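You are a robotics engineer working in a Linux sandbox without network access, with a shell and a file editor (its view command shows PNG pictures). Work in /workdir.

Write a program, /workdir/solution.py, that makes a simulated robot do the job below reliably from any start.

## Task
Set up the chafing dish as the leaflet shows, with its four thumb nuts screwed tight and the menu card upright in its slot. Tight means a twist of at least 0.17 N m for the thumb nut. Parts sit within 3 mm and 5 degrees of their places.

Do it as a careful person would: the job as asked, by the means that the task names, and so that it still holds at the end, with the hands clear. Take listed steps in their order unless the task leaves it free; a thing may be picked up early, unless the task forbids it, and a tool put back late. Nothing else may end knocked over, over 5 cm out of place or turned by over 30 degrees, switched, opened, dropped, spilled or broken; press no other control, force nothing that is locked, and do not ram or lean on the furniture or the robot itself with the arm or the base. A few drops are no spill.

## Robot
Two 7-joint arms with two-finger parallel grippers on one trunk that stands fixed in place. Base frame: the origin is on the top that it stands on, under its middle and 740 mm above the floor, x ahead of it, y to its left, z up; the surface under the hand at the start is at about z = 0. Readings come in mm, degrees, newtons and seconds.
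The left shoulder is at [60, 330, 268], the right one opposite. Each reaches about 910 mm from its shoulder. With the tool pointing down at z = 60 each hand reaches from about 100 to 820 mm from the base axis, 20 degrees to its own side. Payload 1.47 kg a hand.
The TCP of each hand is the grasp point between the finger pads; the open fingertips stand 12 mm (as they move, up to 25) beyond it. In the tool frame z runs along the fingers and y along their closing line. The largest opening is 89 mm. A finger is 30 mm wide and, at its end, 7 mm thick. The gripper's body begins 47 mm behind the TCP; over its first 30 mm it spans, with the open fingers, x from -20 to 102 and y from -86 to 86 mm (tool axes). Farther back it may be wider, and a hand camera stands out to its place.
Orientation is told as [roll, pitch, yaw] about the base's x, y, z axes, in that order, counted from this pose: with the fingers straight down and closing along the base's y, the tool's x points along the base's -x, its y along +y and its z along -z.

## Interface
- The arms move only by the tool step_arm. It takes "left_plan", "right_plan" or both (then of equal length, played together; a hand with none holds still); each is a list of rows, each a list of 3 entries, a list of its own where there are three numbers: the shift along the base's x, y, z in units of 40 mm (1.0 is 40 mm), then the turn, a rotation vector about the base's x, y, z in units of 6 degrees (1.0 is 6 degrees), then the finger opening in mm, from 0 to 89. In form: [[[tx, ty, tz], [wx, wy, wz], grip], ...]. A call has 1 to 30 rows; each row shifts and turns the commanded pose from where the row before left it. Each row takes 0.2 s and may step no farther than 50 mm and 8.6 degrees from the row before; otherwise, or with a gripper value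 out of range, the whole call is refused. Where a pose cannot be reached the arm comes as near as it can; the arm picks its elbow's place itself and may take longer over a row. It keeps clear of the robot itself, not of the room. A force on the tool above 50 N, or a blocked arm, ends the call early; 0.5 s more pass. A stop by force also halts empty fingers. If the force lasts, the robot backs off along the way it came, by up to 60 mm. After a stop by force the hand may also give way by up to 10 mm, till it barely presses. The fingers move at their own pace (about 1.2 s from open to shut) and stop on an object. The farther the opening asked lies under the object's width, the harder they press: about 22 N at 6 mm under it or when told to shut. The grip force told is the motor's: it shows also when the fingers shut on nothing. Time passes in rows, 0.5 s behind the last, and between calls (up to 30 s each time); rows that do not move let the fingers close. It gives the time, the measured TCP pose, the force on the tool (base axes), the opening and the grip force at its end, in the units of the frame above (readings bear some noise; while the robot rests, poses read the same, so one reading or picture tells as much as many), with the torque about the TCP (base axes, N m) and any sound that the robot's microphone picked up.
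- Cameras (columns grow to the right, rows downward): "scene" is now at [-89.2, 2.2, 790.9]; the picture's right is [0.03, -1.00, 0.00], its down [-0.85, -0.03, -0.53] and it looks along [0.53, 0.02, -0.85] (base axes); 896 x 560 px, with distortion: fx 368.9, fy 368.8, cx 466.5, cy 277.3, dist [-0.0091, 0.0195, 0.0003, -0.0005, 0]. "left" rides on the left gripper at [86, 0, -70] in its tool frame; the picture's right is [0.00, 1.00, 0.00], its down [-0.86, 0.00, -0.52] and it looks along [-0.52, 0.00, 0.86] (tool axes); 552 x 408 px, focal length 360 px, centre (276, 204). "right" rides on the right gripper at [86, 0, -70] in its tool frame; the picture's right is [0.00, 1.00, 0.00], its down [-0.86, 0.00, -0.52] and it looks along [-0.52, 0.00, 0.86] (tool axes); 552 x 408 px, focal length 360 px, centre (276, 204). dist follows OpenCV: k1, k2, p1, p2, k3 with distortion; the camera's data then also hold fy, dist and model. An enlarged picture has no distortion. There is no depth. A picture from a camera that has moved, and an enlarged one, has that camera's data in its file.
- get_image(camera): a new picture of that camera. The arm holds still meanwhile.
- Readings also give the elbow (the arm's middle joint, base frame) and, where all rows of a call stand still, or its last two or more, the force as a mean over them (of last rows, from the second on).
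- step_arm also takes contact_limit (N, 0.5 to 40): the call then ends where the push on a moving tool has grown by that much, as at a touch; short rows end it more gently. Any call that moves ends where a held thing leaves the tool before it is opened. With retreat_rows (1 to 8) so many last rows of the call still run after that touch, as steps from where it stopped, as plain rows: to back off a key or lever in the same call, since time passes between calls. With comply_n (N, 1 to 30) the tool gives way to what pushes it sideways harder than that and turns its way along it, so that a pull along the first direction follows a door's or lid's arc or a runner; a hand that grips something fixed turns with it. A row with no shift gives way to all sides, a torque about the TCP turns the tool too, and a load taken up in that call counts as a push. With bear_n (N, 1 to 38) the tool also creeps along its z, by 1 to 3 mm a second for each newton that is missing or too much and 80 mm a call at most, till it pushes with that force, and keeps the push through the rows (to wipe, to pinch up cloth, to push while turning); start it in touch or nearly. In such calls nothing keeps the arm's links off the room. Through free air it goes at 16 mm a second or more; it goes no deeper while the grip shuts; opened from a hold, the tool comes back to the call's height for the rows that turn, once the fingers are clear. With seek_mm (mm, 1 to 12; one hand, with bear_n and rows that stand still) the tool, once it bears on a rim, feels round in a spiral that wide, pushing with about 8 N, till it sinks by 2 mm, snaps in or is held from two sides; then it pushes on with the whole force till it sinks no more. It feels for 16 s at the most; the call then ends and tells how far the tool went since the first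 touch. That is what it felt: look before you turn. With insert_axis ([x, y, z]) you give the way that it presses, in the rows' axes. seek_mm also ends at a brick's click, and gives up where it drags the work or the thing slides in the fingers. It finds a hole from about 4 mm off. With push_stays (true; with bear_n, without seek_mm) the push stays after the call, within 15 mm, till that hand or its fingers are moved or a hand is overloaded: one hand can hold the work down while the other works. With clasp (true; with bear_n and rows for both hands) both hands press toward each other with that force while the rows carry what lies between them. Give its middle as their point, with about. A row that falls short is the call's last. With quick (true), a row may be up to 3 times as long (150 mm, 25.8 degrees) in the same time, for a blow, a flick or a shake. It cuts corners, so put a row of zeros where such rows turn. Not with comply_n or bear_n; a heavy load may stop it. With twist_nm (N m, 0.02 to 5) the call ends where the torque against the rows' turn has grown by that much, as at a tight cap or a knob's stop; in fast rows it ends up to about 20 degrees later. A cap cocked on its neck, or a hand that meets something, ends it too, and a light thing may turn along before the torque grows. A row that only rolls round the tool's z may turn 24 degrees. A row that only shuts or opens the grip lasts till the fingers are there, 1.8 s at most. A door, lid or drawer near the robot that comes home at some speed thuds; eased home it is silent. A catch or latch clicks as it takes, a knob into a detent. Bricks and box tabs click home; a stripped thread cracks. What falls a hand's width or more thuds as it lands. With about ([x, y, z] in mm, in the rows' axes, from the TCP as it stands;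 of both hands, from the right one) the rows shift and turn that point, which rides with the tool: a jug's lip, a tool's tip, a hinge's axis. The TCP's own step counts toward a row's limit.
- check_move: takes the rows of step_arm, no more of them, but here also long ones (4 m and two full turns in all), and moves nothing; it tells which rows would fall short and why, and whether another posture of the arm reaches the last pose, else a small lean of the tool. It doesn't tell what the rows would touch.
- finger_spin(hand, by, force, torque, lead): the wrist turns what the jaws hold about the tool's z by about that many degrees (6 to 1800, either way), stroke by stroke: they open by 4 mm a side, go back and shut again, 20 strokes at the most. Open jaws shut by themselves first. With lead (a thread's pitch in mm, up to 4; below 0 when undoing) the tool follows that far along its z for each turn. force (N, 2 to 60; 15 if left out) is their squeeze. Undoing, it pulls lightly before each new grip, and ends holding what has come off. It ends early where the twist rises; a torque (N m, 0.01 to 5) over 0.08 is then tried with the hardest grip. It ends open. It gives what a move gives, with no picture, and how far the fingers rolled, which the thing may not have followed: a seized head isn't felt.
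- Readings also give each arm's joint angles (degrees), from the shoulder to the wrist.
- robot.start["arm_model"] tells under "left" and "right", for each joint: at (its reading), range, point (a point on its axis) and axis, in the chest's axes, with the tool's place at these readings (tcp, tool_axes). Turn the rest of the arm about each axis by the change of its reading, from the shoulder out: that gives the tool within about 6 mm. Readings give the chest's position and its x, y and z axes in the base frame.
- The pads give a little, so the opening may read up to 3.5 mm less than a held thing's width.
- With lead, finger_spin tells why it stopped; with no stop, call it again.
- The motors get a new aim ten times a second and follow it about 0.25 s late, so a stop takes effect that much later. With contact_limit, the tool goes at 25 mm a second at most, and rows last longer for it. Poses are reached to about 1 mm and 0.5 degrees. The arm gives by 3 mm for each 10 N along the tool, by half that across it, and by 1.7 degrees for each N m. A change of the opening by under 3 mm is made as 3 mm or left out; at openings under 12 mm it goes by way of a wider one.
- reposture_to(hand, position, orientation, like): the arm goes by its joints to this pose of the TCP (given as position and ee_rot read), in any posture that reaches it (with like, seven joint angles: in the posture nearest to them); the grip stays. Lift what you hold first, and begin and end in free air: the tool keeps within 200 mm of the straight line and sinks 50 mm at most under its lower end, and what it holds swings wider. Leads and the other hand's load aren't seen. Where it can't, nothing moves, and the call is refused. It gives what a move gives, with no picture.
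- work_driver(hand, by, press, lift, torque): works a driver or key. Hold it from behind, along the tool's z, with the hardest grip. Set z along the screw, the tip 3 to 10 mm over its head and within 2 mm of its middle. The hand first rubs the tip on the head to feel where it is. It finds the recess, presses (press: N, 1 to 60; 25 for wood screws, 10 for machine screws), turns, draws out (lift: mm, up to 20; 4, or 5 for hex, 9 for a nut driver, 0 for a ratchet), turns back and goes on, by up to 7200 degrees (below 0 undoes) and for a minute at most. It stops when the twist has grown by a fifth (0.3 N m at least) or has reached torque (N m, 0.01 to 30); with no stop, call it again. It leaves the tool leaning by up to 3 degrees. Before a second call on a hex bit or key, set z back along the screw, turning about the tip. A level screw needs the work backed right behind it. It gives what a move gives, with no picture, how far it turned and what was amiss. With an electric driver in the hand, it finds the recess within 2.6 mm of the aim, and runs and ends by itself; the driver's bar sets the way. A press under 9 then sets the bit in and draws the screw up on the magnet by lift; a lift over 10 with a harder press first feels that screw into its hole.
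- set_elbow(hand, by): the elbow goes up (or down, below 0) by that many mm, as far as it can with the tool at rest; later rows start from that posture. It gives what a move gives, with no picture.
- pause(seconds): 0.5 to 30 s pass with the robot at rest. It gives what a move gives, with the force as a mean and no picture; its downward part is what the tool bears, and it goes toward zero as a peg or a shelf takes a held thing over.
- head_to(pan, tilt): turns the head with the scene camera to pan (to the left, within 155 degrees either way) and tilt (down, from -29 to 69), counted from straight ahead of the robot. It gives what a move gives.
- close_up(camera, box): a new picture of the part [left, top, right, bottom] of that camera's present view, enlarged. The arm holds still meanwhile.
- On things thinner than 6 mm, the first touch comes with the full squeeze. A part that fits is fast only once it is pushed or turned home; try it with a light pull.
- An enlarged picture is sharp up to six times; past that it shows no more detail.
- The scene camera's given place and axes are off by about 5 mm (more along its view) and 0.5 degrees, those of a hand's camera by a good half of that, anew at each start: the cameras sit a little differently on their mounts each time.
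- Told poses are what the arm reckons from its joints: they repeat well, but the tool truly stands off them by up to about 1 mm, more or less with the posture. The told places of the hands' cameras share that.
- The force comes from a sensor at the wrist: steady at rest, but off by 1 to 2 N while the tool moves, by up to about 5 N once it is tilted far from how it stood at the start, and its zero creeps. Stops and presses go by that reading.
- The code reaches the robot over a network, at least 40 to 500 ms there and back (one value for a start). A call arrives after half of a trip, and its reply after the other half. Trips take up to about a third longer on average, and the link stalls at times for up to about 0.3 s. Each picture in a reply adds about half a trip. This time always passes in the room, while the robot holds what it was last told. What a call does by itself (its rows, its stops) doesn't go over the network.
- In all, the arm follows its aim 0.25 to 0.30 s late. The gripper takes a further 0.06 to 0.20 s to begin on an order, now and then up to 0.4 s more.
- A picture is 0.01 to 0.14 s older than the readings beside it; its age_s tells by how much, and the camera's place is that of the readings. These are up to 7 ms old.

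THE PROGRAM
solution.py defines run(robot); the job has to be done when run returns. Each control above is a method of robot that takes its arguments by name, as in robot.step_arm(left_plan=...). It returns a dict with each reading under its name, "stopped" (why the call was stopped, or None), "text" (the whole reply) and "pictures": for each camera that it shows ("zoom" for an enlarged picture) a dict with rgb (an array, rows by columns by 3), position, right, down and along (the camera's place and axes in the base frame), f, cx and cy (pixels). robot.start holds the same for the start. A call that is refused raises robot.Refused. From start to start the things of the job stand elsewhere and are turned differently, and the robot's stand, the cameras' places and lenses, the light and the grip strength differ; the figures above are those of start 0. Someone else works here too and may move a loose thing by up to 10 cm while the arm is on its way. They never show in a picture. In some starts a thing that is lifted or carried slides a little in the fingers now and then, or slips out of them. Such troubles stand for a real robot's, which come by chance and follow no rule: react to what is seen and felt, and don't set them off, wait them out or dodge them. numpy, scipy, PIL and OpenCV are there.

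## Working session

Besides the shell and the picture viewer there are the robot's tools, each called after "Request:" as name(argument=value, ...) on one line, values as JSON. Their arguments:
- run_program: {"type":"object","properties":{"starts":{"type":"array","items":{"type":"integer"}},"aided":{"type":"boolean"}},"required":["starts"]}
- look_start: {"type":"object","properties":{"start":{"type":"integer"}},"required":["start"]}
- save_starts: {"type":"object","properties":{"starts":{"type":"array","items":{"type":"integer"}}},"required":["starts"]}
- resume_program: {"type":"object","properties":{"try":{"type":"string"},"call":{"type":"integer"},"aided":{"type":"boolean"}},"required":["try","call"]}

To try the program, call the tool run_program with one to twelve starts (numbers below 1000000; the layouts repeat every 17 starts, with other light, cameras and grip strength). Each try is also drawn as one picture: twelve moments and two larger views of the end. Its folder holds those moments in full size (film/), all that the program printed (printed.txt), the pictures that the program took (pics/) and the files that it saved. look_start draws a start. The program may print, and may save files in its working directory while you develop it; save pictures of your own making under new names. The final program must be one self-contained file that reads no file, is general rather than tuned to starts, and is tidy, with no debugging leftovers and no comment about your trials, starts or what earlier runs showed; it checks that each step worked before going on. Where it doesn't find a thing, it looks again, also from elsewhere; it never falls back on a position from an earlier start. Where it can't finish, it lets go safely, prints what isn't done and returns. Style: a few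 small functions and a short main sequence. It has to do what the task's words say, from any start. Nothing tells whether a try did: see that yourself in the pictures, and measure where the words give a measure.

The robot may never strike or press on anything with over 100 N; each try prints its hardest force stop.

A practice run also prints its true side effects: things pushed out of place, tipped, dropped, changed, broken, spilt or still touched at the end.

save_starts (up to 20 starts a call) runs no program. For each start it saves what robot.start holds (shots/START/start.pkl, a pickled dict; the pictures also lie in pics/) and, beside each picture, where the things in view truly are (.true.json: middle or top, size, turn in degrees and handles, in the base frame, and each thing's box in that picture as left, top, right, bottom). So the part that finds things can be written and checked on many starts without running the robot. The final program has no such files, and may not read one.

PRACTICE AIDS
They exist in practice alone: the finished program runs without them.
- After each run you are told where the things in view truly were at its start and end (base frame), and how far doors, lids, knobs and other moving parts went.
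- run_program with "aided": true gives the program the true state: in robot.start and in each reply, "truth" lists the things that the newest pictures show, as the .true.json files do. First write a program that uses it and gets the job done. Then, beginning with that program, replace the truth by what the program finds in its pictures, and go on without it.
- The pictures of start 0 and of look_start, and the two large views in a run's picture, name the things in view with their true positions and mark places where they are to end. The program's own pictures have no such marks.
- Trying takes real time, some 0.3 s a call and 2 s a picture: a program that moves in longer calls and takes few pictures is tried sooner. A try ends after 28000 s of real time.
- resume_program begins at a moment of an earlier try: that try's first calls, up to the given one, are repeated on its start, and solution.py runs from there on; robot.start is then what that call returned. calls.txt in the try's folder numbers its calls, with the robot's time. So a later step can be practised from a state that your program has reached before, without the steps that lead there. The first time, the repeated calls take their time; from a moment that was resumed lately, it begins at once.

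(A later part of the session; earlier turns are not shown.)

```bash
cd /workdir; cat src/c_vision.py src/d_reach.py
```

```text
# ---------------------------------------------------------------- seeing

ON_TABLE = np.array([30, 30, 0.01, 0.01, 0.01, 15])
ROUGH = np.array([30, 30, 4, 0.5, 0.5, 15])
ANY_WAY = np.array([15, 15, 15, 10, 10, 10])
FIXED = np.full(6, 1e-4)


def blocked(points, eye, solids):
    """Which points are hidden from the eye by these boxes."""
    if not solids:
        return np.zeros(len(points), bool)
    frames, half = np.array([s[0] for s in solids]), np.array([s[1] for s in solids])[:, None] - 0.6
    start = (points[None] - frames[:, None, :3, 3]) @ frames[:, :3, :3]
    ray = (eye - points)[None] @ frames[:, :3, :3] + 1e-9
    a, b = (-half - start) / ray, (half - start) / ray
    enter, leave = np.minimum(a, b).max(2), np.maximum(a, b).min(2)
    return ((enter < leave) & (enter > 0) & (enter < 1)).any(0)


class Picture:
    """An undistorted picture, as a grey and a yellowness channel, with its camera."""

    def __init__(self, data, mount=EYE, fingers=()):
        self.told = from_axes(data["right"], data["down"], data["along"], data["position"])
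        self.pose = self.told @ mount
        self.f, self.centre = data["f"], np.array([data["cx"], data["cy"]])
        self.fingers = list(fingers)
        rgb = data["rgb"].astype("f")
        smooth = cv2.GaussianBlur(rgb, (0, 0), 1)
        warm, blue = smooth[..., :2].mean(2), smooth[..., 2]
        self.channels = np.array([rgb.mean(2), (warm - blue) / (warm + blue + 12)])
        self.size = np.array(rgb.shape[1::-1])

    def project(self, points):
        local = (points - self.pose[:3, 3]) @ self.pose[:3, :3]
        return local[..., :2] / np.maximum(local[..., 2:], 1) * self.f + self.centre

    def scale(self, points):
        """Pixels to the mm at these points."""
        return self.f / np.maximum((points - self.pose[:3, 3]) @ self.pose[:3, 2], 1)

    def inside(self, pixels, rim=4):
        return ((pixels > rim) & (pixels < self.size - rim)).all(-1)

    def tint(self, part):
        """The yellowness of the picture where the part's middle is."""
        pixels = self.project((part.corners + 2 * part.corners.mean(0)) / 3).astype(int).clip(0, self.size - 1)
        return np.median(self.channels[YELLOW, pixels[:, 1], pixels[:, 0]])

    def edges(self, parts, solids=()):
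        """The parts' unhidden edge samples: points, pixels, inward normals in the picture, signs, channels."""
        eye, samples = self.pose[:3, 3], []
        for part in parts:
            T, rows = part.pose, np.vstack(part.kind.edges or [np.zeros((0, 8))])
            rows = [rows[~blocked(apply(T, rows[:, :3]), eye, part.solids)]]
            for corners, count, sign, channel in part.kind.hulls:
                order = cv2.convexHull(self.project(apply(T, corners)).astype("f"), clockwise=True, returnPoints=False)
                rows.append(outline(corners[order.ravel()], count, sign, channel))
            rows = np.vstack(rows)
            rows[:, :3], rows[:, 3:6] = apply(T, rows[:, :3]), rows[:, 3:6] @ T[:3, :3].T
            others = [solid for other in parts if other is not part for solid in other.solids]
            samples.append(rows[~blocked(rows[:, :3], eye, self.fingers + list(solids) + others)])
        rows = np.vstack(samples)
        pixels = self.project(rows[:, :3])
        along = self.project(rows[:, :3] + rows[:, 3:6]) - pixels
        normals = along[:, ::-1] * [1, -1] / (norm(along, axis=1)[:, None] + 1e-9)
        return rows[:, :3], pixels, normals, rows[:, 6], rows[:, 7].astype(int)

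    def match(self, parts, reach, solids):
        """For each edge sample in view: how far (mm) along its normal the picture shows an edge, if at all."""
        sample = self.edges(parts, solids)
        points, pixels, normals, signs, channels = [a[self.inside(sample[1])] for a in sample]
        if not len(points):
            return points, normals, np.zeros(0), np.zeros(0, bool)
        scale = self.scale(points)
        span = np.clip(reach * scale, 2, 45)[:, None]
        steps = np.arange(-int(span.max() + 3), int(span.max() + 3) + 0.1, 0.5)
        sideways = normals[:, ::-1] * [-1, 1]
        profile = np.zeros((len(points), len(steps)))
        for aside, channel in product((-3, -1.5, 0, 1.5, 3), set(channels)):
            grid = (pixels + aside * sideways - 0.5)[:, None] + steps[:, None] * normals[:, None]
            values = cv2.remap(self.channels[channel], grid.astype("f"), None, cv2.INTER_LINEAR,
                               borderMode=cv2.BORDER_REPLICATE)
            profile += values * (channels == channel)[:, None] / 5
        slope = 2 * gaussian_filter1d(profile, 1.6, axis=1, order=1)
        slope = np.where(signs[:, None] == 0, abs(slope), slope * signs[:, None])
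        strength = slope / np.where(channels[:, None] == GREY, 0.03 * (profile + 25), 0.008)
        peak = (slope >= np.roll(slope, 1, 1)) & (slope >= np.roll(slope, -1, 1)) & (abs(steps) <= span)
        merit = peak * (strength > 1) * np.sqrt(np.maximum(slope, 0)) * np.exp(-(steps / span) ** 2)
        i, k = np.arange(len(points)), merit.argmax(1).clip(1, len(steps) - 2)
        before, at, after = slope[i, k - 1], slope[i, k], slope[i, k + 1]
        offset = steps[k] + 0.25 * (before - after) / np.minimum(before - 2 * at + after, -1e-9)
        return points, normals, offset / scale, merit[i, k] > 0

    def direction_maps(self, slack):
        """Edge strength within `slack` pixels, for each channel: 16 directions, then 16 of either sign."""
        maps = []
        for image, floor in ((np.log(self.channels[GREY] + 15), 0.035), (self.channels[YELLOW], 0.02)):
            gy, gx = np.gradient(cv2.GaussianBlur(image, (0, 0), max(0.8, slack / 3)))
            size = np.hypot(gx, gy) + 1e-9
            weight = size ** 2 / (size ** 2 + (floor / max(1, slack / 3)) ** 2)
            kernel = np.ones((2 * round(slack) + 1,) * 2, "u1")
            signed = []
            for a in np.arange(16) * np.pi / 8:
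                facing = ((gx * float(np.cos(a)) + gy * float(np.sin(a))) / size - 0.7).clip(0) / 0.3
                near = cv2.dilate((255 * facing * weight).astype("u1"), kernel)
                signed.append(cv2.blur(near, kernel.shape))
            maps += signed + [np.maximum(signed[k], signed[k - 8]) for k in range(16)]
        maps = np.array(maps)
        maps[:, [0, -1]] = maps[:, :, [0, -1]] = 60
        return maps


@dataclass
class Fit:
    move: np.ndarray
    quality: float                                  # the share of the edge samples in view that the pictures show
    count: int
    mount: np.ndarray


def fit(parts, pictures, spread=ON_TABLE, axes=None, solids=(), reach=6, mount_spread=FIXED):
    """The move, of about `spread` along and about `axes`, that lays the parts' edges on the pictures' edges."""
    axes = pose(*parts[0].pose[:3, 3]) if axes is None else axes
    move, mount = EYE, inv(pictures[0].told) @ pictures[0].pose
    prior, x = 1.0 / np.r_[spread, mount_spread] ** 2, np.zeros(12)
    if not parts[0].kind.period and lean(parts[0].pose) < 45:
        prior[5] = 1e6
    for span in np.geomspace(reach, 1, 7):
        rows, misses, hits, ways = [], [], [], []
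        for picture in pictures:
            points, normals, offset, found = picture.match([p.moved(move) for p in parts], span, solids)
            hits.append(found & (abs(offset) < np.maximum(0.7, 1.1 / picture.scale(points))))
            seen = apply(inv(picture.pose), points)
            pull = np.c_[normals, -(normals * seen[:, :2]).sum(1) / seen[:, 2]]
            push = pull @ picture.pose[:3, :3].T @ axes[:3, :3]
            arm = apply(inv(axes), points) - x[:3]
            ways.append(push[:, :2] / (norm(push[:, :2], axis=1)[:, None] + 1e-9))
            rows.append(np.c_[push, np.radians(np.cross(arm, push)), -pull, -np.radians(np.cross(seen, pull))][found])
            misses.append(offset[found])
        J, miss, step = np.vstack(rows), np.concatenate(misses), np.zeros(12)
        for softness in (1, 0.5, 0.3, 0.3):
            weight = 2 / (1 + ((miss - J @ step) / (softness * span)) ** 2) ** 2
            step = np.linalg.solve(J.T * weight @ J + np.diag(prior), J.T @ (weight * miss) - prior * x)
        x += step
        move = axes @ from_twist(x[:6]) @ inv(axes)
        if mount_spread is not FIXED:
            for picture in pictures:
                picture.pose = picture.told @ mount @ from_twist(x[6:])
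    hits, ways = np.concatenate(hits), np.vstack(ways)
    worst = np.linalg.eigvals(np.linalg.solve(ways.T @ ways + np.eye(2), ways.T * hits @ ways + 0.3 * np.eye(2))).real
    return Fit(move, min(hits.sum() / (len(hits) + 3), 1.6 * worst.min()), len(hits), mount @ from_twist(x[6:]))


def search(parts, picture, area, count=4):
    """The likeliest places for a group of parts, given at the origin, within area = (x0, x1, y0, y1)."""
    kind = parts[0].kind
    step = np.clip(kind.size / 25, 2, 12)
    middle = np.array([np.mean(area[:2]), np.mean(area[2:]), 0])
    maps = picture.direction_maps(np.clip(0.6 * step * picture.scale(middle), 1, 9))
    period = kind.period if lean(parts[0].pose) < 1 else 360
    yaws = np.arange(0, period or 1, np.degrees(2.2 * step / kind.size))
    tile = np.arange(-15, 16) * step
    shifts = np.array(list(product(tile, tile, [0])), "f")
    centres = [np.arange(low + tile[-1], high + tile[-1], 31 * step) for low, high in (area[:2], area[2:])]
    found = []
    for x, y in product(*centres):
        if not picture.inside(picture.project(apply(pose(x, y), tile[-1] * oblong(2, 2, 0))), -60).any():
            continue
        for yaw in yaws:
            T = pose(x, y, 0, yaw)
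            sample = picture.edges([part.moved(T) for part in parts])
            points, _, normals, signs, channels = [a[::1 + len(a) // 80] for a in sample]
            way = np.round(np.arctan2(normals[:, 1], normals[:, 0]) * 8 / np.pi + 8 * (signs < 0)).astype(int) % 16
            pixels = picture.project(points + shifts[:, None]).astype(int).clip(0, picture.size - 1)
            score = maps[32 * channels + 16 * (signs == 0) + way, pixels[..., 1], pixels[..., 0]].sum(1)
            found += [(score[i] / (len(points) + 3), shifted(T, *shifts[i])) for i in np.argsort(score)[:-40:-3]]
    best = []
    for _, T in sorted(found, key=lambda item: -item[0])[:3000]:
        if len(best) < count and all(distance(T, other) > 0.2 * kind.size + 10 for other in best):
            best.append(T)
    return best


# ---------------------------------------------------------------- the arms' shape and reach

SIDES = {"left": -1, "right": 1}
CAMERA = from_axes([0, 1, 0], [-0.8563, 0, -0.5165], [-0.5165, 0, 0.8563], [86, 0, -70])
LINKS = np.array([[0, 0, 0], [0, 0, 293], [52.5, 0, 0], [-77.5, 0, 342.5], [0, 0, 0], [-76, 0, 97], [0, 0, 150]])
LIMITS = np.array([[-150, -100, -150, 38, -150, 8, -166], [150, 110, 150, 170, 150, 170, 166]])
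TOOL = 7
ARM_BALLS = np.array(                               # link, place in the link's frame, radius
    [[1, 0, y, z, 60] for y in (0, 38, 75) for z in (0, 35, 70, 100)]
    + [[1, 0, 0, z, 55] for z in range(140, 300, 40)]
    + [[3, 0, y, 0, 62] for y in (-40, 40)]
    + [[3, -77.5, 0, z, 58] for z in range(20, 340, 50)]
    + [[5, 0, y, 0, 55] for y in (-35, 35)]
    + [[5, -76, 0, z, 55] for z in (0, 45, 90)])
FURNITURE = [block(3000, 3000, -50, 0), block(70, 60, 0, 900, x=-10), block(90, 50, 230, 310, x=15)]
FURNITURE += [block(120, 120, 0, 155, 60, 330 * side) for side in (-1, 1)]


def link_frames(side, joints):
    """The frame of each joint, then that of the tool."""
    T, frames = shifted(EYE, 60, -330 * side, 268), []
    for i, angle in enumerate(np.radians(joints)):
        c, s, turn = np.cos(angle), np.sin(angle), np.eye(4)
        turn[:3, :3] = [[c, 0, s], [0, 1, 0], [-s, 0, c]] if i % 2 else [[c, -s * side, 0], [s * side, c, 0], [0, 0, 1]]
        frames.append(T @ turn)
        T = shifted(frames[-1], *frames[-1][:3, :3] @ LINKS[i])
    return np.array(frames + [T @ np.diag([-1.0, -1, 1, 1])])


def solve_joints(side, T, swivel, guess=None):
    """The joint angles for tool pose T with the third joint at `swivel`; None if out of reach."""
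    wrist = apply(T, [0, 0, -247]) - [60, -330 * side, 268]
    if norm(wrist) > 725:
        return None
    roll = side * (180 - (heading(-T[:3, 0]) - heading(wrist)) % 360)
    joints = np.array([side * heading(wrist) - 0.8 * swivel, 10, swivel, 100, 0, 70, roll] if guess is None else guess)
    free = [0, 1, 3, 4, 5, 6]
    for _ in range(30):
        frames = link_frames(side, joints)
        miss = np.r_[T[:3, 3] - frames[TOOL, :3, 3], 200 * np.radians(turn_between(frames[TOOL], T))]
        if abs(miss).max() < 0.05:
            if guess is None:
                joints[6] = (joints[6] + 180) % 360 - 180
            return joints if ((joints > LIMITS[0]) & (joints < LIMITS[1])).all() else None
        axes = np.array([frames[i, :3, 1] if i % 2 else side * frames[i, :3, 2] for i in free])
        J = np.vstack([np.cross(axes, frames[TOOL, :3, 3] - frames[free, :3, 3]).T, 200 * axes.T])
        step = np.degrees(np.linalg.solve(J.T @ J + 4 * np.eye(6), J.T @ miss))
        joints[free] += step * min(1, 25 / abs(step).max())
    return None


def raised(joints, angle):
    """The posture with the whole arm swung up about the shoulder."""
    return joints + angle * np.array([0, -1, 0, 0, 0, 1, 0])


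def backed(T, height):
    """Tool pose T drawn back by `height`, as straight up as the fingers can go along what they straddle."""
    up = np.array([0, 0, 1.0]) - T[2, 1] * T[:3, 1]
    return shifted(T, *up * height / norm(up))


def fingertip(gap):
    """How far the fingertips stand beyond the TCP at this opening."""
    return np.sqrt(55 ** 2 - (gap / 2 - 9) ** 2) - 30


def finger_solids(T, gap):
    tip, half = fingertip(gap), gap / 2
    return [block(width, thick, foot, top, y=s * (half + aside), frame=T) for s in (-1, 1)
            for width, thick, aside, foot, top in ((31, 8, 4, tip - 12, tip + 1), (33, 15, 7.5, -40, tip - 9),
                                                   (40, 50, 27, -60, tip - 36))]


def hand_balls(gap):
    tip, half = fingertip(gap), gap / 2
    finger = ([[x, half + 3.5, tip - z, 3.5] for x in (-11.5, -6, 0, 6, 11.5) for z in (3.5, 9)]
              + [[x, half + 6.5, tip - z, 6.5] for x in (-8.5, 0, 8.5) for z in (16, 24, 32)]
              + [[x, half + 18, tip - 44, 11] for x in (-6, 6)]
              + [[0, 37 + 0.74 * half, -43, 17], [0, 28, -72, 25], [0, 15, -105, 37], [0, 12, -145, 42]])
    balls = np.vstack([finger, np.multiply(finger, [1, -1, 1, 1]), [[84, 0, -78, 25], [50, 0, -100, 22]]])
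    return np.c_[np.full(len(balls), TOOL), balls]


def load_balls(kind, carried):
    """Points all over a part that rides with the tool."""
    points = [apply(carried @ frame, list(product(*[np.linspace(-h, h, int(h // 14) + 2) for h in half])))
              for frame, half in kind.solids]
    return np.array([[TOOL, *point, 0] for point in np.vstack(points)])


def placed_balls(side, joints, balls):
    frames = link_frames(side, joints)
    frames[:TOOL, :, 1] *= side
    frames = frames[balls[:, 0].astype(int)]
    return np.einsum("nij,nj->ni", frames[:, :3, :3], balls[:, 1:4]) + frames[:, :3, 3], balls[:, 4]


class Room:
    """Boxes to keep clear of."""

    def __init__(self, solids):
        self.frames, self.half = np.array([s[0] for s in solids]), np.array([s[1] for s in solids])

    def clearance(self, centres, radii):
        local = (centres[None] - self.frames[:, None, :3, 3]) @ self.frames[:, :3, :3]
        outside = np.maximum(abs(local) - self.half[:, None], 0)
        return (np.sqrt(np.einsum("ijk,ijk->ij", outside, outside).min(0)) - radii).min()
```

```bash
cd /workdir; cat src/e_robot.py src/f_finding.py
```

```text
# ---------------------------------------------------------------- the robot

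SWIVELS = (0, -20, 20, -40, 40, -60, 60)
PARKED = np.array([-22, -12, 0, 105, 0, 87, 0.0])


@dataclass
class Access:
    """A way to a tool pose: the posture in which the arm arrives over it."""
    cost: float
    joints: np.ndarray


class Arm:
    def __init__(self, cell, name):
        self.cell, self.name, self.side = cell, name, SIDES[name]
        self.mount, self.opening, self.width = EYE, 89, 0
        self.load, self.carried = None, EYE             # the part in the hand, and its pose in the tool's frame

    def read(self, what):
        return np.array(self.cell.state[f"{self.name}_{what}"], float)

    @property
    def tool(self):
        return pose(*self.read("position"), *self.read("ee_rot")[::-1]) @ DOWN

    @property
    def joints(self):
        return self.read("joint angles")

    @property
    def solids(self):
        balls = placed_balls(self.side, self.joints, np.vstack([ARM_BALLS, hand_balls(self.opening)[-8:]]))
        return [(shifted(EYE, *centre), np.full(3, 0.8 * radius)) for centre, radius in zip(*balls)]

    def room(self, but=()):
        others = [solid for arm in self.cell.arms if arm is not self for solid in arm.solids]
        return Room(FURNITURE + others + self.cell.solids(but=(self.load, *but)))

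    def order(self, control, **arguments):
        reply = self.cell.call(control, **arguments)
        if self.load:
            self.load.pose = self.tool @ self.carried
        return reply

    def slide(self, T, gap=None, pace=20, pivot=None, **options):
        """Takes the tool to pose T, the TCP or `pivot` going straight; tells why it was stopped, if it was."""
        self.opening = self.opening if gap is None else float(np.clip(gap, 0, 89))
        shift, turn = T[:3, 3] - self.tool[:3, 3], turn_between(self.tool, T)
        count = int(np.clip(np.ceil(max(norm(shift) / pace, norm(turn) / 3)), 1, 30))
        if pivot is not None:
            shift, options["about"] = apply(T @ inv(self.tool), pivot) - pivot, (pivot - self.tool[:3, 3]).tolist()
        rows = [[(shift / 40 / count).tolist(), (turn / 6 / count).tolist(), self.opening]] * count
        return self.order("step_arm", **{f"{self.name}_plan": rows}, **options)["stopped"]

    def stay(self, count=1, gap=None, **options):
        """Rows that stand still, to work the fingers or to press."""
        self.opening = self.opening if gap is None else float(np.clip(gap, 0, 89))
        return self.order("step_arm", **{f"{self.name}_plan": [[[0, 0, 0], [0, 0, 0], self.opening]] * count}, **options)

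    def access(self, T, gap, rise, room):
        """The best posture for coming down to tool pose T from `rise` above it; None if there is none."""
        balls, ways = np.vstack([ARM_BALLS, hand_balls(gap)]), []
        hand = balls[len(ARM_BALLS):]
        if min(room.clearance(apply(backed(T, h), hand[:, 1:4]), hand[:, 4]) for h in (0, rise / 4, rise / 2)) < 0.3:
            return None
        for swivel in SWIVELS:
            low = solve_joints(self.side, T, swivel)
            high = None if low is None else solve_joints(self.side, backed(T, rise), swivel, low)
            if high is not None:
                free = min(room.clearance(*placed_balls(self.side, joints, ARM_BALLS)) for joints in (low, high))
                strain = max(0, 65 - min(low[3], high[3])) + max(0, abs(low[6]) - 120) / 3 + max(0, 30 - low[5])
                if free > 2:
                    ways.append(Access(abs(swivel) / 4 + strain / 2 + max(0, 40 - free) / 2, high))
                if free > 40:
                    break
        return min(ways, key=lambda way: way.cost, default=None)

    def route(self, goal):
        """Postures to go through from here to `goal`, with the hand and its load well clear of things."""
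        room, start = self.room(), self.joints
        moving = np.vstack([hand_balls(self.opening)] + ([load_balls(self.load.kind, self.carried)] if self.load else []))
        for margin, *lifts in sorted(product((25, 12, 3, -8), *[(0, 3, 7, 12, 22, 40)] * 2), key=lambda c: (-c[0], sum(c))):
            balls = np.vstack([ARM_BALLS + [0, 0, 0, 0, min(margin, 0)], moving + [0, 0, 0, 0, max(margin, 1)]])
            path = [start, raised(start, lifts[0]), raised(goal, lifts[1]), goal]
            steps = [q for a, b in zip(path, path[1:]) for q in np.linspace(a, b, int(abs(a - b)[:6].max() / 2.5
                     + abs(a - b)[6] / 8) + 1, endpoint=False)[1:]]
            if all(room.clearance(*placed_balls(self.side, joints, balls)) > 0 for joints in steps[::3] + steps):
                return [q for a, b in zip(path, path[1:]) if abs(a - b).max() > 0.3
                        for q in np.linspace(a, b, int(abs(a - b)[0] / 60) + 2)[1:]]
        raise Trouble(f"the {self.name} arm has no free path")

    def travel(self, goal):
        for joints in self.route(goal):
            T = link_frames(self.side, joints)[TOOL]
            angles = Rotation.from_matrix((T @ DOWN)[:3, :3]).as_euler("xyz", degrees=True)
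            stopped = self.order("reposture_to", hand=self.name, position=T[:3, 3].tolist(),
                                 orientation=angles.tolist(), like=joints.tolist())["stopped"]
            if stopped:
                raise Trouble(f"the {self.name} arm was stopped: {stopped}")

    def park(self):
        if abs(self.joints - PARKED).max() > 3:
            self.travel(PARKED)

    def look(self, points=None):
        """A picture from this hand, enlarged on the points if any are given."""
        box = zoom_box(self.tool @ CAMERA, 360, np.array([276, 204]), np.array([552, 408]), points)
        data = self.order("close_up", camera=self.name, box=box)["pictures"]["zoom"]
        return Picture(data, self.mount, finger_solids(self.tool, self.read("finger_gap")))

    def viewpoint(self, point, span, yaws=range(0, 360, 30)):
        """A posture that has the camera look down at the point from `span` away; None if there is none."""
        room, ways = self.room(), []
        for slant, yaw in product((15, 30, 0, 45), yaws):
            eye = pose(*point, yaw, 31.1 - slant) @ DOWN @ CAMERA
            eye[:3, 3] = point - span * eye[:3, 2]
            way = self.access(eye @ inv(CAMERA), 89, 0, room)
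            if way and room.clearance(*placed_balls(self.side, way.joints, hand_balls(89))) > 25:
                ways.append((way.cost + abs(slant - 15) / 2 + abs(way.joints - self.joints).max() / 20, way.joints))
        return min(ways, key=lambda way: way[0])[1] if ways else None


def zoom_box(eye, f, centre, size, points):
    """The part of a camera's view that holds the points."""
    if points is None:
        return [0, 0, *size.tolist()]
    local = apply(inv(eye), points)
    pixels = (local[:, :2] / np.maximum(local[:, 2:], 1) * f + centre).clip(0, size)
    half = size / 2 * np.clip(((np.ptp(pixels, axis=0) + 16) / size).max(), 0.25, 1)
    middle = ((pixels.min(0) + pixels.max(0)) / 2).clip(half, size - half)
    return [*(middle - half).tolist(), *(middle + half).tolist()]


class Cell:
    """The robot, and what it knows of the things on the table."""

    def __init__(self, robot):
        self.robot, self.state, self.parts = robot, dict(robot.start), []
        self.arms = [Arm(self, name) for name in SIDES]
        self.mount, self.head = EYE, robot.start["pictures"]["scene"]

    def call(self, control, **arguments):
        try:
            reply = getattr(self.robot, control)(**arguments)
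        except self.robot.Refused as refusal:
            raise Trouble(f"{control} was refused: {refusal}") from None
        self.state.update(reply)
        return reply

    @property
    def tray(self):
        return self.of(TRAY)[0]

    def of(self, kind):
        return [part for part in self.parts if part.kind is kind]

    def group(self, part):
        """The parts that move as one with this part, the lowest first."""
        return [part.root] + [other for other in self.parts if other.base and other.root is part.root]

    def solids(self, but=()):
        return [solid for part in self.parts if part not in but for solid in part.solids]

    def look(self, points):
        """A picture from the head, enlarged on the points."""
        head = self.head
        box = zoom_box(from_axes(head["right"], head["down"], head["along"], head["position"]), head["f"],
                       np.array([head["cx"], head["cy"]]), np.array(head["rgb"].shape[1::-1]), points)
        data = self.call("close_up", camera="scene", box=box)["pictures"]["zoom"]
        return Picture(data, self.mount, [solid for arm in self.arms for solid in arm.solids])


# ---------------------------------------------------------------- finding things

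WORK_AREA = (30, 1050, -600, 680)
SURE = {CAN: 0.5, NUT: 0.35, RACK: 0.4, LEG: 0.45, CARD: 0.45, EASEL: 0.68}


class Lost(Trouble):
    """A part is not where it was thought to be."""

    def __init__(self, part):
        super().__init__(f"the {part.kind.name} is not where it should be")
        self.part = part


def is_sure(kind, found, share=1.0):
    return found.quality > max(0.35, share * SURE.get(kind, 0.6)) and found.count >= 12


def around(point, reach):
    return point[0] - reach, point[0] + reach, point[1] - reach, point[1] + reach


def area_corners(area, z=0):
    return np.array(list(product(area[:2], area[2:], [z])), float)


def covers(part, point):
    corners, local = apply(inv(part.pose), part.corners), apply(inv(part.pose), point)
    return ((corners.min(0) < local) & (local < corners.max(0)))[:2].all()


def levelled(T, z=0):
    return pose(*T[:2, 3], z, heading(T[:3, 0]))


def move_all(parts, move):
    for part in parts:
        part.pose = move @ part.pose


def detect(cell, group, picture, area, count=1, but=()):
    """Up to `count` poses on the table, clear of known things, at which the picture shows such a group of parts."""
    kind, solids, found = group[0].kind, cell.solids(but), []
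    known = [part for part in cell.parts if part not in but]
    fits = [(fit([part.moved(T) for part in group], [picture], ROUGH, solids=solids, reach=10), T)
            for T in search(group, picture, area, 2 * count + 3)]
    for result, T in sorted(fits, key=lambda pair: -pair[0].quality):
        new = group[0].moved(levelled(result.move @ T))
        if is_sure(kind, result) and picture.tint(new) > kind.tint and not any(
                covers(part, new.pose[:3, 3]) or covers(new, part.pose[:3, 3]) for part in known + found):
            found.append(new)
    return [part.pose for part in found[:count]]


def refit(cell, parts, pictures, spread=ON_TABLE, **options):
    """Fits the parts as one body, and takes their new poses if the pictures bear them out."""
    found = fit(parts, pictures, spread, solids=cell.solids(but=parts), **options)
    if not is_sure(parts[0].kind, found, 0.75):
        return None
    move_all(parts, found.move)
    return found


def survey(cell, picture, area):
    """Adds the parts of the kit that are not yet known."""
    for kind, count in KIT.items():
        missing, contents = count - len(cell.of(kind)), IN_RACK * (kind is RACK)
        for T in detect(cell, [Part(kind, EYE)] + contents, picture, area, missing) if missing else ():
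            new = Part(kind, T)
            cell.parts += [new] + [Part(part.kind, T @ part.pose, new) for part in contents]


def views_of(cell, point, reach):
    """Pictures in which to look for something within `reach` of the point: from the head, then from the hands."""
    yield cell.look(area_corners(around(point, reach)))
    for arm in sorted(cell.arms, key=lambda arm: norm(arm.tool[:2, 3] - point[:2])):
        joints = None if arm.load else arm.viewpoint(np.r_[point[:2], 0], 360)
        if joints is not None:
            arm.travel(joints)
            picture = arm.look()
            arm.park()
            yield picture


def relocate(cell, group, pictures):
    """Looks for a group of parts that someone may have moved along the table; tells whether it was found."""
    root = group[0]
    for picture in pictures:
        upright = [part.moved(inv(levelled(root.pose))) for part in group]
        for T in detect(cell, upright, picture, around(root.pose[:3, 3], 130), but=group):
            turn = min(turns_of(root.kind), key=lambda yaw: norm(turn_between(T @ pose(yaw=yaw), root.pose)))
            move_all(group, T @ pose(yaw=turn) @ inv(root.pose))
            return True
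    return False


def find(cell, part):
    """Finds a part again."""
    if not relocate(cell, cell.group(part), views_of(cell, part.root.pose[:3, 3], 130 + part.root.kind.size / 3)):
        raise Trouble(f"the {part.kind.name} can't be found")


def overview(cell):
    for arm in cell.arms:
        arm.park()
    return cell.look(area_corners((130, 900, -480, 480)))


def review(cell):
    """Sees from the head whether things still stand where they stood, and follows those that don't."""
    picture = overview(cell)
    for group in [cell.group(part) for part in cell.parts if not part.base]:
        root = group[0]
        seen = fit(group, [picture], solids=cell.solids(but=group))
        if seen.count >= 12 and not is_sure(root.kind, seen, 0.75) and lean(root.pose) < 1 and root.pose[2, 3] < 1:
            relocate(cell, group, [cell.look(area_corners(around(root.pose[:3, 3], 130 + root.kind.size / 3)))])


def calibrate(arm):
    """Finds how the hand's camera truly sits, from views of the tray from all sides; tells whether that went well."""
    cell, tray, pictures = arm.cell, arm.cell.tray, []
    for first, x, span in ((0, 0, 330), (90, 90, 200), (180, 0, 330), (270, -90, 200)):
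        joints = arm.viewpoint(apply(tray.pose, [x, -11, 12]), span, range(first, first + 90, 30))
        if joints is not None:
            arm.travel(joints)
            pictures.append(arm.look())
            if not refit(cell, [tray], pictures[-1:], ROUGH, reach=15):
                return False
            tray.pose = levelled(tray.pose)
    found = refit(cell, [tray], pictures, [5, 5, 0.1, 0.02, 0.02, 2], reach=8, mount_spread=[3, 3, 3, 0.4, 0.4, 0.4])
    if found and found.quality > 0.65:
        arm.mount = found.mount
    return arm.mount is not EYE


def get_ready(cell):
    """Finds all the parts and calibrates the cameras on the tray."""
    for arm in cell.arms:
        arm.slide(shifted(arm.tool, z=430 - arm.tool[2, 3]), pace=35)
    cell.call("head_to", pan=0, tilt=52)
    cell.head = cell.call("get_image", camera="scene")["pictures"]["scene"]
    survey(cell, overview(cell), WORK_AREA)
    if not cell.of(TRAY):
        raise Trouble("the burner tray can't be found")
    for arm in cell.arms:
        for _ in range(3):
            done = calibrate(arm)
            arm.park()
            if done:
                break
            find(cell, cell.tray)
    picture = overview(cell)
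    cell.mount = fit([cell.tray], [picture], FIXED, reach=15, mount_spread=[5, 5, 7, 0.5, 0.5, 0.5]).mount
    for root in [part for part in cell.parts if not part.base and part is not cell.tray]:
        refit(cell, cell.group(root), [picture], reach=12)
    survey(cell, picture, WORK_AREA)
```

```bash
cd /workdir; cat src/g_handling.py; cat dev.py; cat lg.sh; cat solution.py
```

```text
# ---------------------------------------------------------------- taking and setting down

RISE = 100
TILTS = (0, 12, -12, 24, -24, 36, -36, 48, -48)


@dataclass
class Seat:
    """Where a part belongs on its base, and how deep it goes in."""
    kind: Kind
    base: Part
    local: np.ndarray
    depth: float

    @property
    def pose(self):
        return levelled(self.base.pose @ self.local, self.base.pose[2, 3] + self.local[2, 3])


@dataclass
class Plan:
    cost: float
    arm: Arm
    part: Part
    hold: Hold
    grasp: np.ndarray                               # the tool's pose in the part's frame
    joints: np.ndarray


def grasp_pose(hold, tilt):
    height = hold.low + 15 * (np.cos(np.radians(tilt)) + abs(np.sin(np.radians(tilt))))
    return pose(hold.x, hold.y, height, hold.yaw, tilt) @ DOWN @ pose(z=15 - fingertip(hold.width))


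def plan_move(cell, parts, goal, rise, tilts=TILTS):
    """The easiest way to take one of these parts that also serves to set it down at `goal`; None if there is none."""
    kind, best, known = parts[0].kind, None, {}
    rooms = {arm: arm.room() for arm in cell.arms}

    def access(arm, T, gap, height):
        key = arm, gap, (T.round(2) + 0.0).tobytes()
        if key not in known:
            known[key] = arm.access(T, gap, height, rooms[arm])
        return known[key]

    for tilt, arm, hold in product(tilts, cell.arms, kind.holds):
        grasp, base_cost = grasp_pose(hold, tilt), hold.cost + abs(tilt) * 0.8
        for part, turn in product(parts, turns_of(kind)):
            if best and base_cost >= best.cost:
                break
            take = access(arm, part.pose @ grasp, hold.width + 14, RISE)
            put = take and access(arm, goal @ pose(yaw=turn) @ grasp, hold.width + 8, rise)
            if put:
                cost = base_cost + take.cost + put.cost + abs(take.joints - put.joints).max() / 40
                if not best or cost < best.cost:
                    best = Plan(cost, arm, part, hold, grasp, take.joints)
    return best


def glide(arm, T, **options):
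    stopped = arm.slide(T, **options)
    if stopped:
        raise Trouble(f"the {arm.name} hand was stopped: {stopped}")


def settle(arm, goal):
    """Takes the load to pose `goal` as exactly as it goes; the last small steps are halved, as they overshoot."""
    glide(arm, goal @ inv(arm.carried))
    for _ in range(4):
        miss, turn = goal[:3, 3] - arm.load.pose[:3, 3], turn_between(arm.load.pose, goal)
        turn *= abs(turn) > 45 / max(arm.load.kind.size, 80)
        if norm(miss[:2]) < 0.4 and not turn.any():
            break
        middle = pose(*arm.load.pose[:3, 3])
        glide(arm, middle @ from_twist(0.55 * np.r_[miss[:2], 0, turn]) @ inv(middle) @ arm.tool)


def finger_axes(arm):
    """Upright axes at the pads, with y along the closing line."""
    return pose(*apply(arm.tool, [0, 0, 12]), heading(arm.tool[:3, 1]) - 90)


def check_load(arm, more=()):
    """Sees whether the part still lies in the fingers as it did, and if not, how it lies now."""
    part, cell = arm.load, arm.cell
    pictures = [arm.look(part.corners), *more]
    as_before = fit([part], pictures, np.full(6, 0.1), solids=cell.solids(but=[part]), reach=2)
    found = refit(cell, [part], pictures, [0.7, 0.3, 5, 2, 6, 1], axes=finger_axes(arm), reach=8)
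    if found and (part.kind.size > 100 or found.quality > as_before.quality + 0.12):
        arm.carried = inv(arm.tool) @ part.pose
    elif not is_sure(part.kind, as_before, 0.75):
        raise Lost(part)
    part.pose = arm.tool @ arm.carried


def approach(plan):
    """Brings the open fingers down to just over the part, following it by eye."""
    arm, part, hold = plan.arm, plan.part, plan.hold
    height = max(half[2] + frame[2, 3] for frame, half in part.kind.solids) - hold.low + 10
    arm.travel(plan.joints)
    arm.stay(gap=max(hold.width + 30, 70))
    for _ in range(4):
        if not refit(arm.cell, [part], [arm.look(part.corners)], reach=12):
            raise Lost(part)
        target = backed(part.pose @ plan.grasp, height)
        if distance(arm.tool, target) < 3:
            return
        glide(arm, target, gap=hold.width + 14)
    raise Lost(part)


def pick(plan):
    arm, part, width = plan.arm, plan.part, plan.hold.width
    approach(plan)
    glide(arm, part.pose @ plan.grasp, contact_limit=6)
    arm.stay(gap=0)
    seen = refit(arm.cell, [part], [arm.look(part.corners)], [2, 2, 0.01, 0.5, 0.05, 2], axes=finger_axes(arm), reach=3)
    if not seen or not -3.8 < arm.read("finger_gap") - width < 2:
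        raise Lost(part)
    arm.load, arm.carried, arm.width, part.base = part, inv(arm.tool) @ part.pose, width, None
    glide(arm, shifted(arm.tool, z=35), pace=12)


def reared(arm, T):
    """The posture that holds the load at pose T with its free end up, which eases the grip; None if there is none."""
    room, grip = arm.room(), pose(*(T @ inv(arm.carried))[:3, 3])
    axis = np.cross(T[:3, 3] - grip[:3, 3], [0, 0, 1])
    for angle in (65, 50, 35):
        turn = grip @ from_twist(np.r_[0, 0, 0, angle * axis / norm(axis)]) @ inv(grip)
        way = arm.access(shifted(turn @ T @ inv(arm.carried), z=25), arm.width, 0, room)
        if way:
            return way.joints


def carry(arm, goal, rise):
    """Takes the load to `rise` over `goal`, turned in the handiest of the ways that come to the same; tells which."""
    room, ways = arm.room(), []
    for turn in turns_of(arm.load.kind):
        way = arm.access(goal @ pose(yaw=turn) @ inv(arm.carried), arm.width + 8, rise, room)
        if way:
            ways.append((way.cost + abs(way.joints - arm.joints).max() / 40, turn, way.joints))
    if not ways:
        raise Trouble(f"the {arm.load.kind.name} can't be set down as it is held")
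    _, turn, joints = min(ways, key=lambda way: way[0])
    if arm.load.kind is FRAME and distance(arm.load.pose, goal) > 100:
        level = goal[2, 3] + rise
        for via in [reared(arm, levelled(T, level)) for T in (arm.load.pose, goal @ pose(yaw=turn))]:
            if via is not None:
                arm.travel(via)
    arm.travel(joints)
    return turn


def aim(arm, seat, turn, height):
    """Looks at the load and at what it goes on, and takes it to `height` over its seat."""
    cell, stand, more = arm.cell, arm.cell.group(seat.base), []
    if not refit(cell, stand, [arm.look()], [3, 3, 0.01, 0.01, 0.01, 1], reach=4):
        raise Lost(stand[0])
    if arm.load.kind.size > 200:
        more = [cell.look(np.vstack([arm.load.corners, stand[0].corners]))]
        fit(stand, more, FIXED, solids=cell.solids(but=stand), reach=4, mount_spread=[2, 2, 2, 0.2, 0.2, 0.2])
    check_load(arm, more)
    settle(arm, shifted(seat.pose @ pose(yaw=turn), z=height))


def lower(arm, level, limit=6):
    """Lowers the load till it touches; tells how far over `level` it then is."""
    arm.slide(shifted(arm.tool, z=level - 2 - arm.load.pose[2, 3]), pace=3, contact_limit=limit)
    return arm.load.pose[2, 3] - level


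def withdraw(arm):
    """Opens the fingers and draws them back."""
    arm.stay(gap=max(arm.opening, arm.read("finger_gap") + 9))
    arm.load = None
    glide(arm, backed(arm.tool, 25), pace=8)
    glide(arm, shifted(arm.tool, z=RISE - 25), gap=max(arm.opening, 50))


"""dev harness: logging proxy, overlays, state pickles"""
import sys,time,pickle,os,traceback,importlib
import numpy as np, cv2
import prog as P
np.set_printoptions(precision=2,suppress=True,linewidth=200)
LOG=None; N=[0]; TRUTH={}
def log(*a):
    global LOG
    if LOG is None: LOG=open('log.txt','w')
    print(*a,file=LOG,flush=True)
def fmt(T):
    e=P.Rotation.from_matrix(T[:3,:3]).as_euler('xyz',degrees=True)
    return '(%.1f %.1f %.1f|%.1f %.1f %.1f)'%(*T[:3,3],*e)
class Proxy:
    def __init__(s,robot): s.r=robot; s.start=robot.start; s.Refused=robot.Refused; s.t0=time.time(); s.keep(robot.start)
    def keep(s,r):
        for t in r.get('truth') or []:
            if isinstance(t,dict): TRUTH.setdefault('last',[]).append(t)
    def __getattr__(s,name):
        def f(**k):
            N[0]+=1; d={}
            for a,v in k.items():
                if a.endswith('_plan'):
                    v2=np.array([r[0]+r[1] for r in v]).sum(0)*[40,40,40,6,6,6]; d[a[0]]=f'{len(v)}x{v2.round(1)} g{v[-1][2]:.0f}'
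                elif a in('like','orientation','position','box'): d[a[:3]]=np.round(v).astype(int).tolist()
                else: d[a]=v
            head=f'#{N[0]} {name} '+' '.join(f'{a}={v}' for a,v in d.items())
            try: r=getattr(s.r,name)(**k)
            except s.r.Refused as e: log(head,'REFUSED',e); raise
            h=k.get('hand') or ('left' if 'left_plan' in k else 'right' if 'right_plan' in k else None)
            TRUTH['last']=[]; s.keep(r)
            if h:
                extra=[l for l in r['text'].split('\n') if not any(l.startswith(p) for p in('time','left_','right_','chest','head pan','truth'))]
                if 'leant' in r['text']: log('== LEANT')
                log(head,f"\n     t{r.get('time')}/{time.time()-s.t0:.0f}",r.get(h+'_position'),r.get(h+'_ee_rot'),'F',r.get(h+'_force'),'M',r.get(h+'_wrist_torque'),'gap',r.get(h+'_finger_gap'),r.get(h+'_finger_force'),*extra)
            else: log(head)
            return r
        return f
def draw(im,pic,parts,col,solids=()):
    for u,v in pic.edges(parts,solids)[1]:
        if abs(u)<5000 and abs(v)<5000: cv2.circle(im,(int((u-.5)*16),int((v-.5)*16)),14,col,-1,cv2.LINE_AA,4)
_init=P.Picture.__init__
def init(s,data,*a,**k):
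    _init(s,data,*a,**k); s.im=data['rgb'][:,:,::-1].copy(); s.n=N[0]; s.args=({k:v for k,v in data.items()},a); s.truth=TRUTH.get('last') or []
P.Picture.__init__=init
_refit=P.refit; SAVE=[True]
_fit=P.fit; LAST=[None]
def fit(*a,**k):
    LAST[0]=_fit(*a,**k); return LAST[0]
P.fit=fit
def near(part,truth):
    c=P.apply(P.inv(part.pose),part.corners); c=P.apply(part.pose,(c.min(0)+c.max(0))/2)
    t=[a for a in truth if a.get('name','').endswith(part.kind.name)]
    if not t: return ''
    a=min(t,key=lambda a:P.norm(c-a['centre'])); per=part.kind.period or 1
    return f"err{(c-a['centre']).round(1)} yaw{(P.heading(part.pose[:3,0])-a['yaw']+per/2)%per-per/2:.1f} tilt{a['tilt']}"
def refit(cell,parts,pictures,*a,**k):
    before=[p.moved(P.EYE) for p in parts]; t=time.time()
    if SAVE[0]:
        os.makedirs('o',exist_ok=True)
        if SAVE[0]=='all': pickle.dump(dict(parts=pack(before),others=pack([p for p in cell.parts if p not in parts]),pics=[p.args for p in pictures],a=a,k=k),open(f'o/{N[0]:04d}_{parts[0].kind.name.split()[-1]}.pkl','wb'))
    r=_refit(cell,parts,pictures,*a,**k); f=LAST[0]
    after=[p.moved(f.move) for p in before]
    log('   fit',parts[0].kind.name,len(parts),'OK' if r else 'FAIL',f'q{f.quality:.2f} n{f.count}',fmt(after[0].pose),'d',after[0].pose[:3,3]-before[0].pose[:3,3],P.turn_between(P.EYE,f.move),near(after[0],pictures[-1].truth),f'{time.time()-t:.1f}s',*(['mount',fmt(f.mount)] if 'mount_spread' in k else []))
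    if SAVE[0]:
        for pic in pictures:
            draw(pic.im,pic,after,(0,0,255) if r else (255,0,255),cell.solids(but=parts)); cv2.imwrite(f'o/{pic.n:04d}.jpg',pic.im)
    return r
P.refit=refit
KINDS={k.name:k for k in vars(P).values() if isinstance(k,P.Kind)}
def pack(parts): return [dict(vars(p),kind=p.kind.name,base=parts.index(p.base) if p.base in parts else None) for p in parts]
def unpack(ps):
    out=[P.Part(KINDS[p['kind']],p['pose']) for p in ps]
    for q,p in zip(out,ps):
        vars(q).update({k:v for k,v in p.items() if k not in('kind','base','seated')})
        if p.get('base') is not None: q.base=out[p['base']]
    return out
def save(cell,name):
    os.makedirs('s',exist_ok=True)
    d=dict(parts=pack(cell.parts),mount=cell.mount,head=cell.head,state={k:v for k,v in cell.state.items() if k not in('pictures','truth')},n=N[0],
      arms=[(a.mount,a.opening,cell.parts.index(a.load) if a.load else None,a.carried,a.width) for a in cell.arms],extra={k:v for k,v in vars(cell).items() if k not in('robot','state','parts','arms','mount','head')})
    pickle.dump(d,open(f's/{name}.pkl','wb')); log('== SAVED',name,'at call',N[0])
class Fake:
    Refused=Exception
def load(robot,path):
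    d=pickle.load(open(path if path[0]=='/' else '/workdir/runs/'+path,'rb'))
    if robot is None: robot=Fake(); robot.start=d['state']
    cell=P.Cell.__new__(P.Cell); cell.robot=robot; cell.state={**d['state'],**robot.start}; cell.parts=unpack(d['parts']); cell.mount,cell.head=d['mount'],d['head']
    vars(cell).update(d.get('extra',{}))
    cell.arms=[P.Arm(cell,n) for n in P.SIDES]; N[0]=d['n']
    for a,(m,o,l,c,*w) in zip(cell.arms,d['arms']): a.width=(w or [0])[0]; a.mount,a.opening,a.load,a.carried=m,o,None if l is None else cell.parts[l],c
    return cell
def guard(fn):
    def run(robot):
        try: fn(Proxy(robot))
        except Exception as e:
            log(traceback.format_exc()); print('EXC',repr(e))
    return run
def resume(robot):
    """loads the saved state whose time is that of robot.start"""
    import glob
    k=os.getcwd().split('_start')[-1].split('_')[0]
    best=None
    for f in sorted(glob.glob(f'/workdir/runs/*_start{k}/s/*.pkl'),reverse=True):
        st=pickle.load(open(f,'rb'))['state']
        e=sum(abs(np.array(st[h+'_joint angles'])-robot.start[h+'_joint angles']).sum() for h in P.SIDES)+abs(st['time']-robot.start['time'])*.2
        if best is None or e<best[0]: best=e,f
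    log('resume',best); return load(robot,best[1])

_plan=P.plan_move
def plan_move(cell,parts,goal,*a,**k):
    t=time.time(); plan=_plan(cell,parts,goal,*a,**k)
    if plan: log('== PLAN',plan.part.kind.name,plan.arm.name,round(plan.cost),list(vars(plan.hold).values())[:4],'tilt',round(P.lean(plan.grasp@P.DOWN)),plan.joints.round(),round(time.time()-t,1))
    else: log('== NO PLAN',parts[0].kind.name,fmt(goal),round(time.time()-t,1))
    return plan
P.plan_move=plan_move
_detect=P.detect
def detect(cell,group,picture,area,*a,**k):
    t=time.time(); r=_detect(cell,group,picture,area,*a,**k)
    log('   detect',group[0].kind.name,np.round(area),[fmt(T) for T in r[:4]],f'{time.time()-t:.1f}s')
    if SAVE[0]:
        os.makedirs('o',exist_ok=True)
        for T in r: draw(picture.im,picture,[p.moved(T) for p in group],(0,255,0))
        cv2.imwrite(f'o/{picture.n:04d}.jpg',picture.im)
        if SAVE[0]=='all': pickle.dump(dict(parts=pack(group),others=pack(cell.parts),pics=[picture.args],a=(area,*a),k=k),open(f'o/{picture.n:04d}_detect.pkl','wb'))
    return r
P.detect=detect
# usage: lg.sh RUN [grep-pattern]  -- compact log
grep -E "${2:-.}" /workdir/runs/$1/log.txt | sed -e 's/ *\(left\|right\) joints allow.*\]//' | cut -c1-${W:-230}
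import sys; sys.path.insert(0,'/workdir')
from exp import *
@guard
def run(robot):
    dev.SAVE[0]=True
    cell=Cell(robot); get_ready(cell); save(cell,'ready')
    log('== FOUND',{k.name:len(cell.of(k)) for k in KIT if len(cell.of(k))!=KIT[k]})
    review(cell)
```

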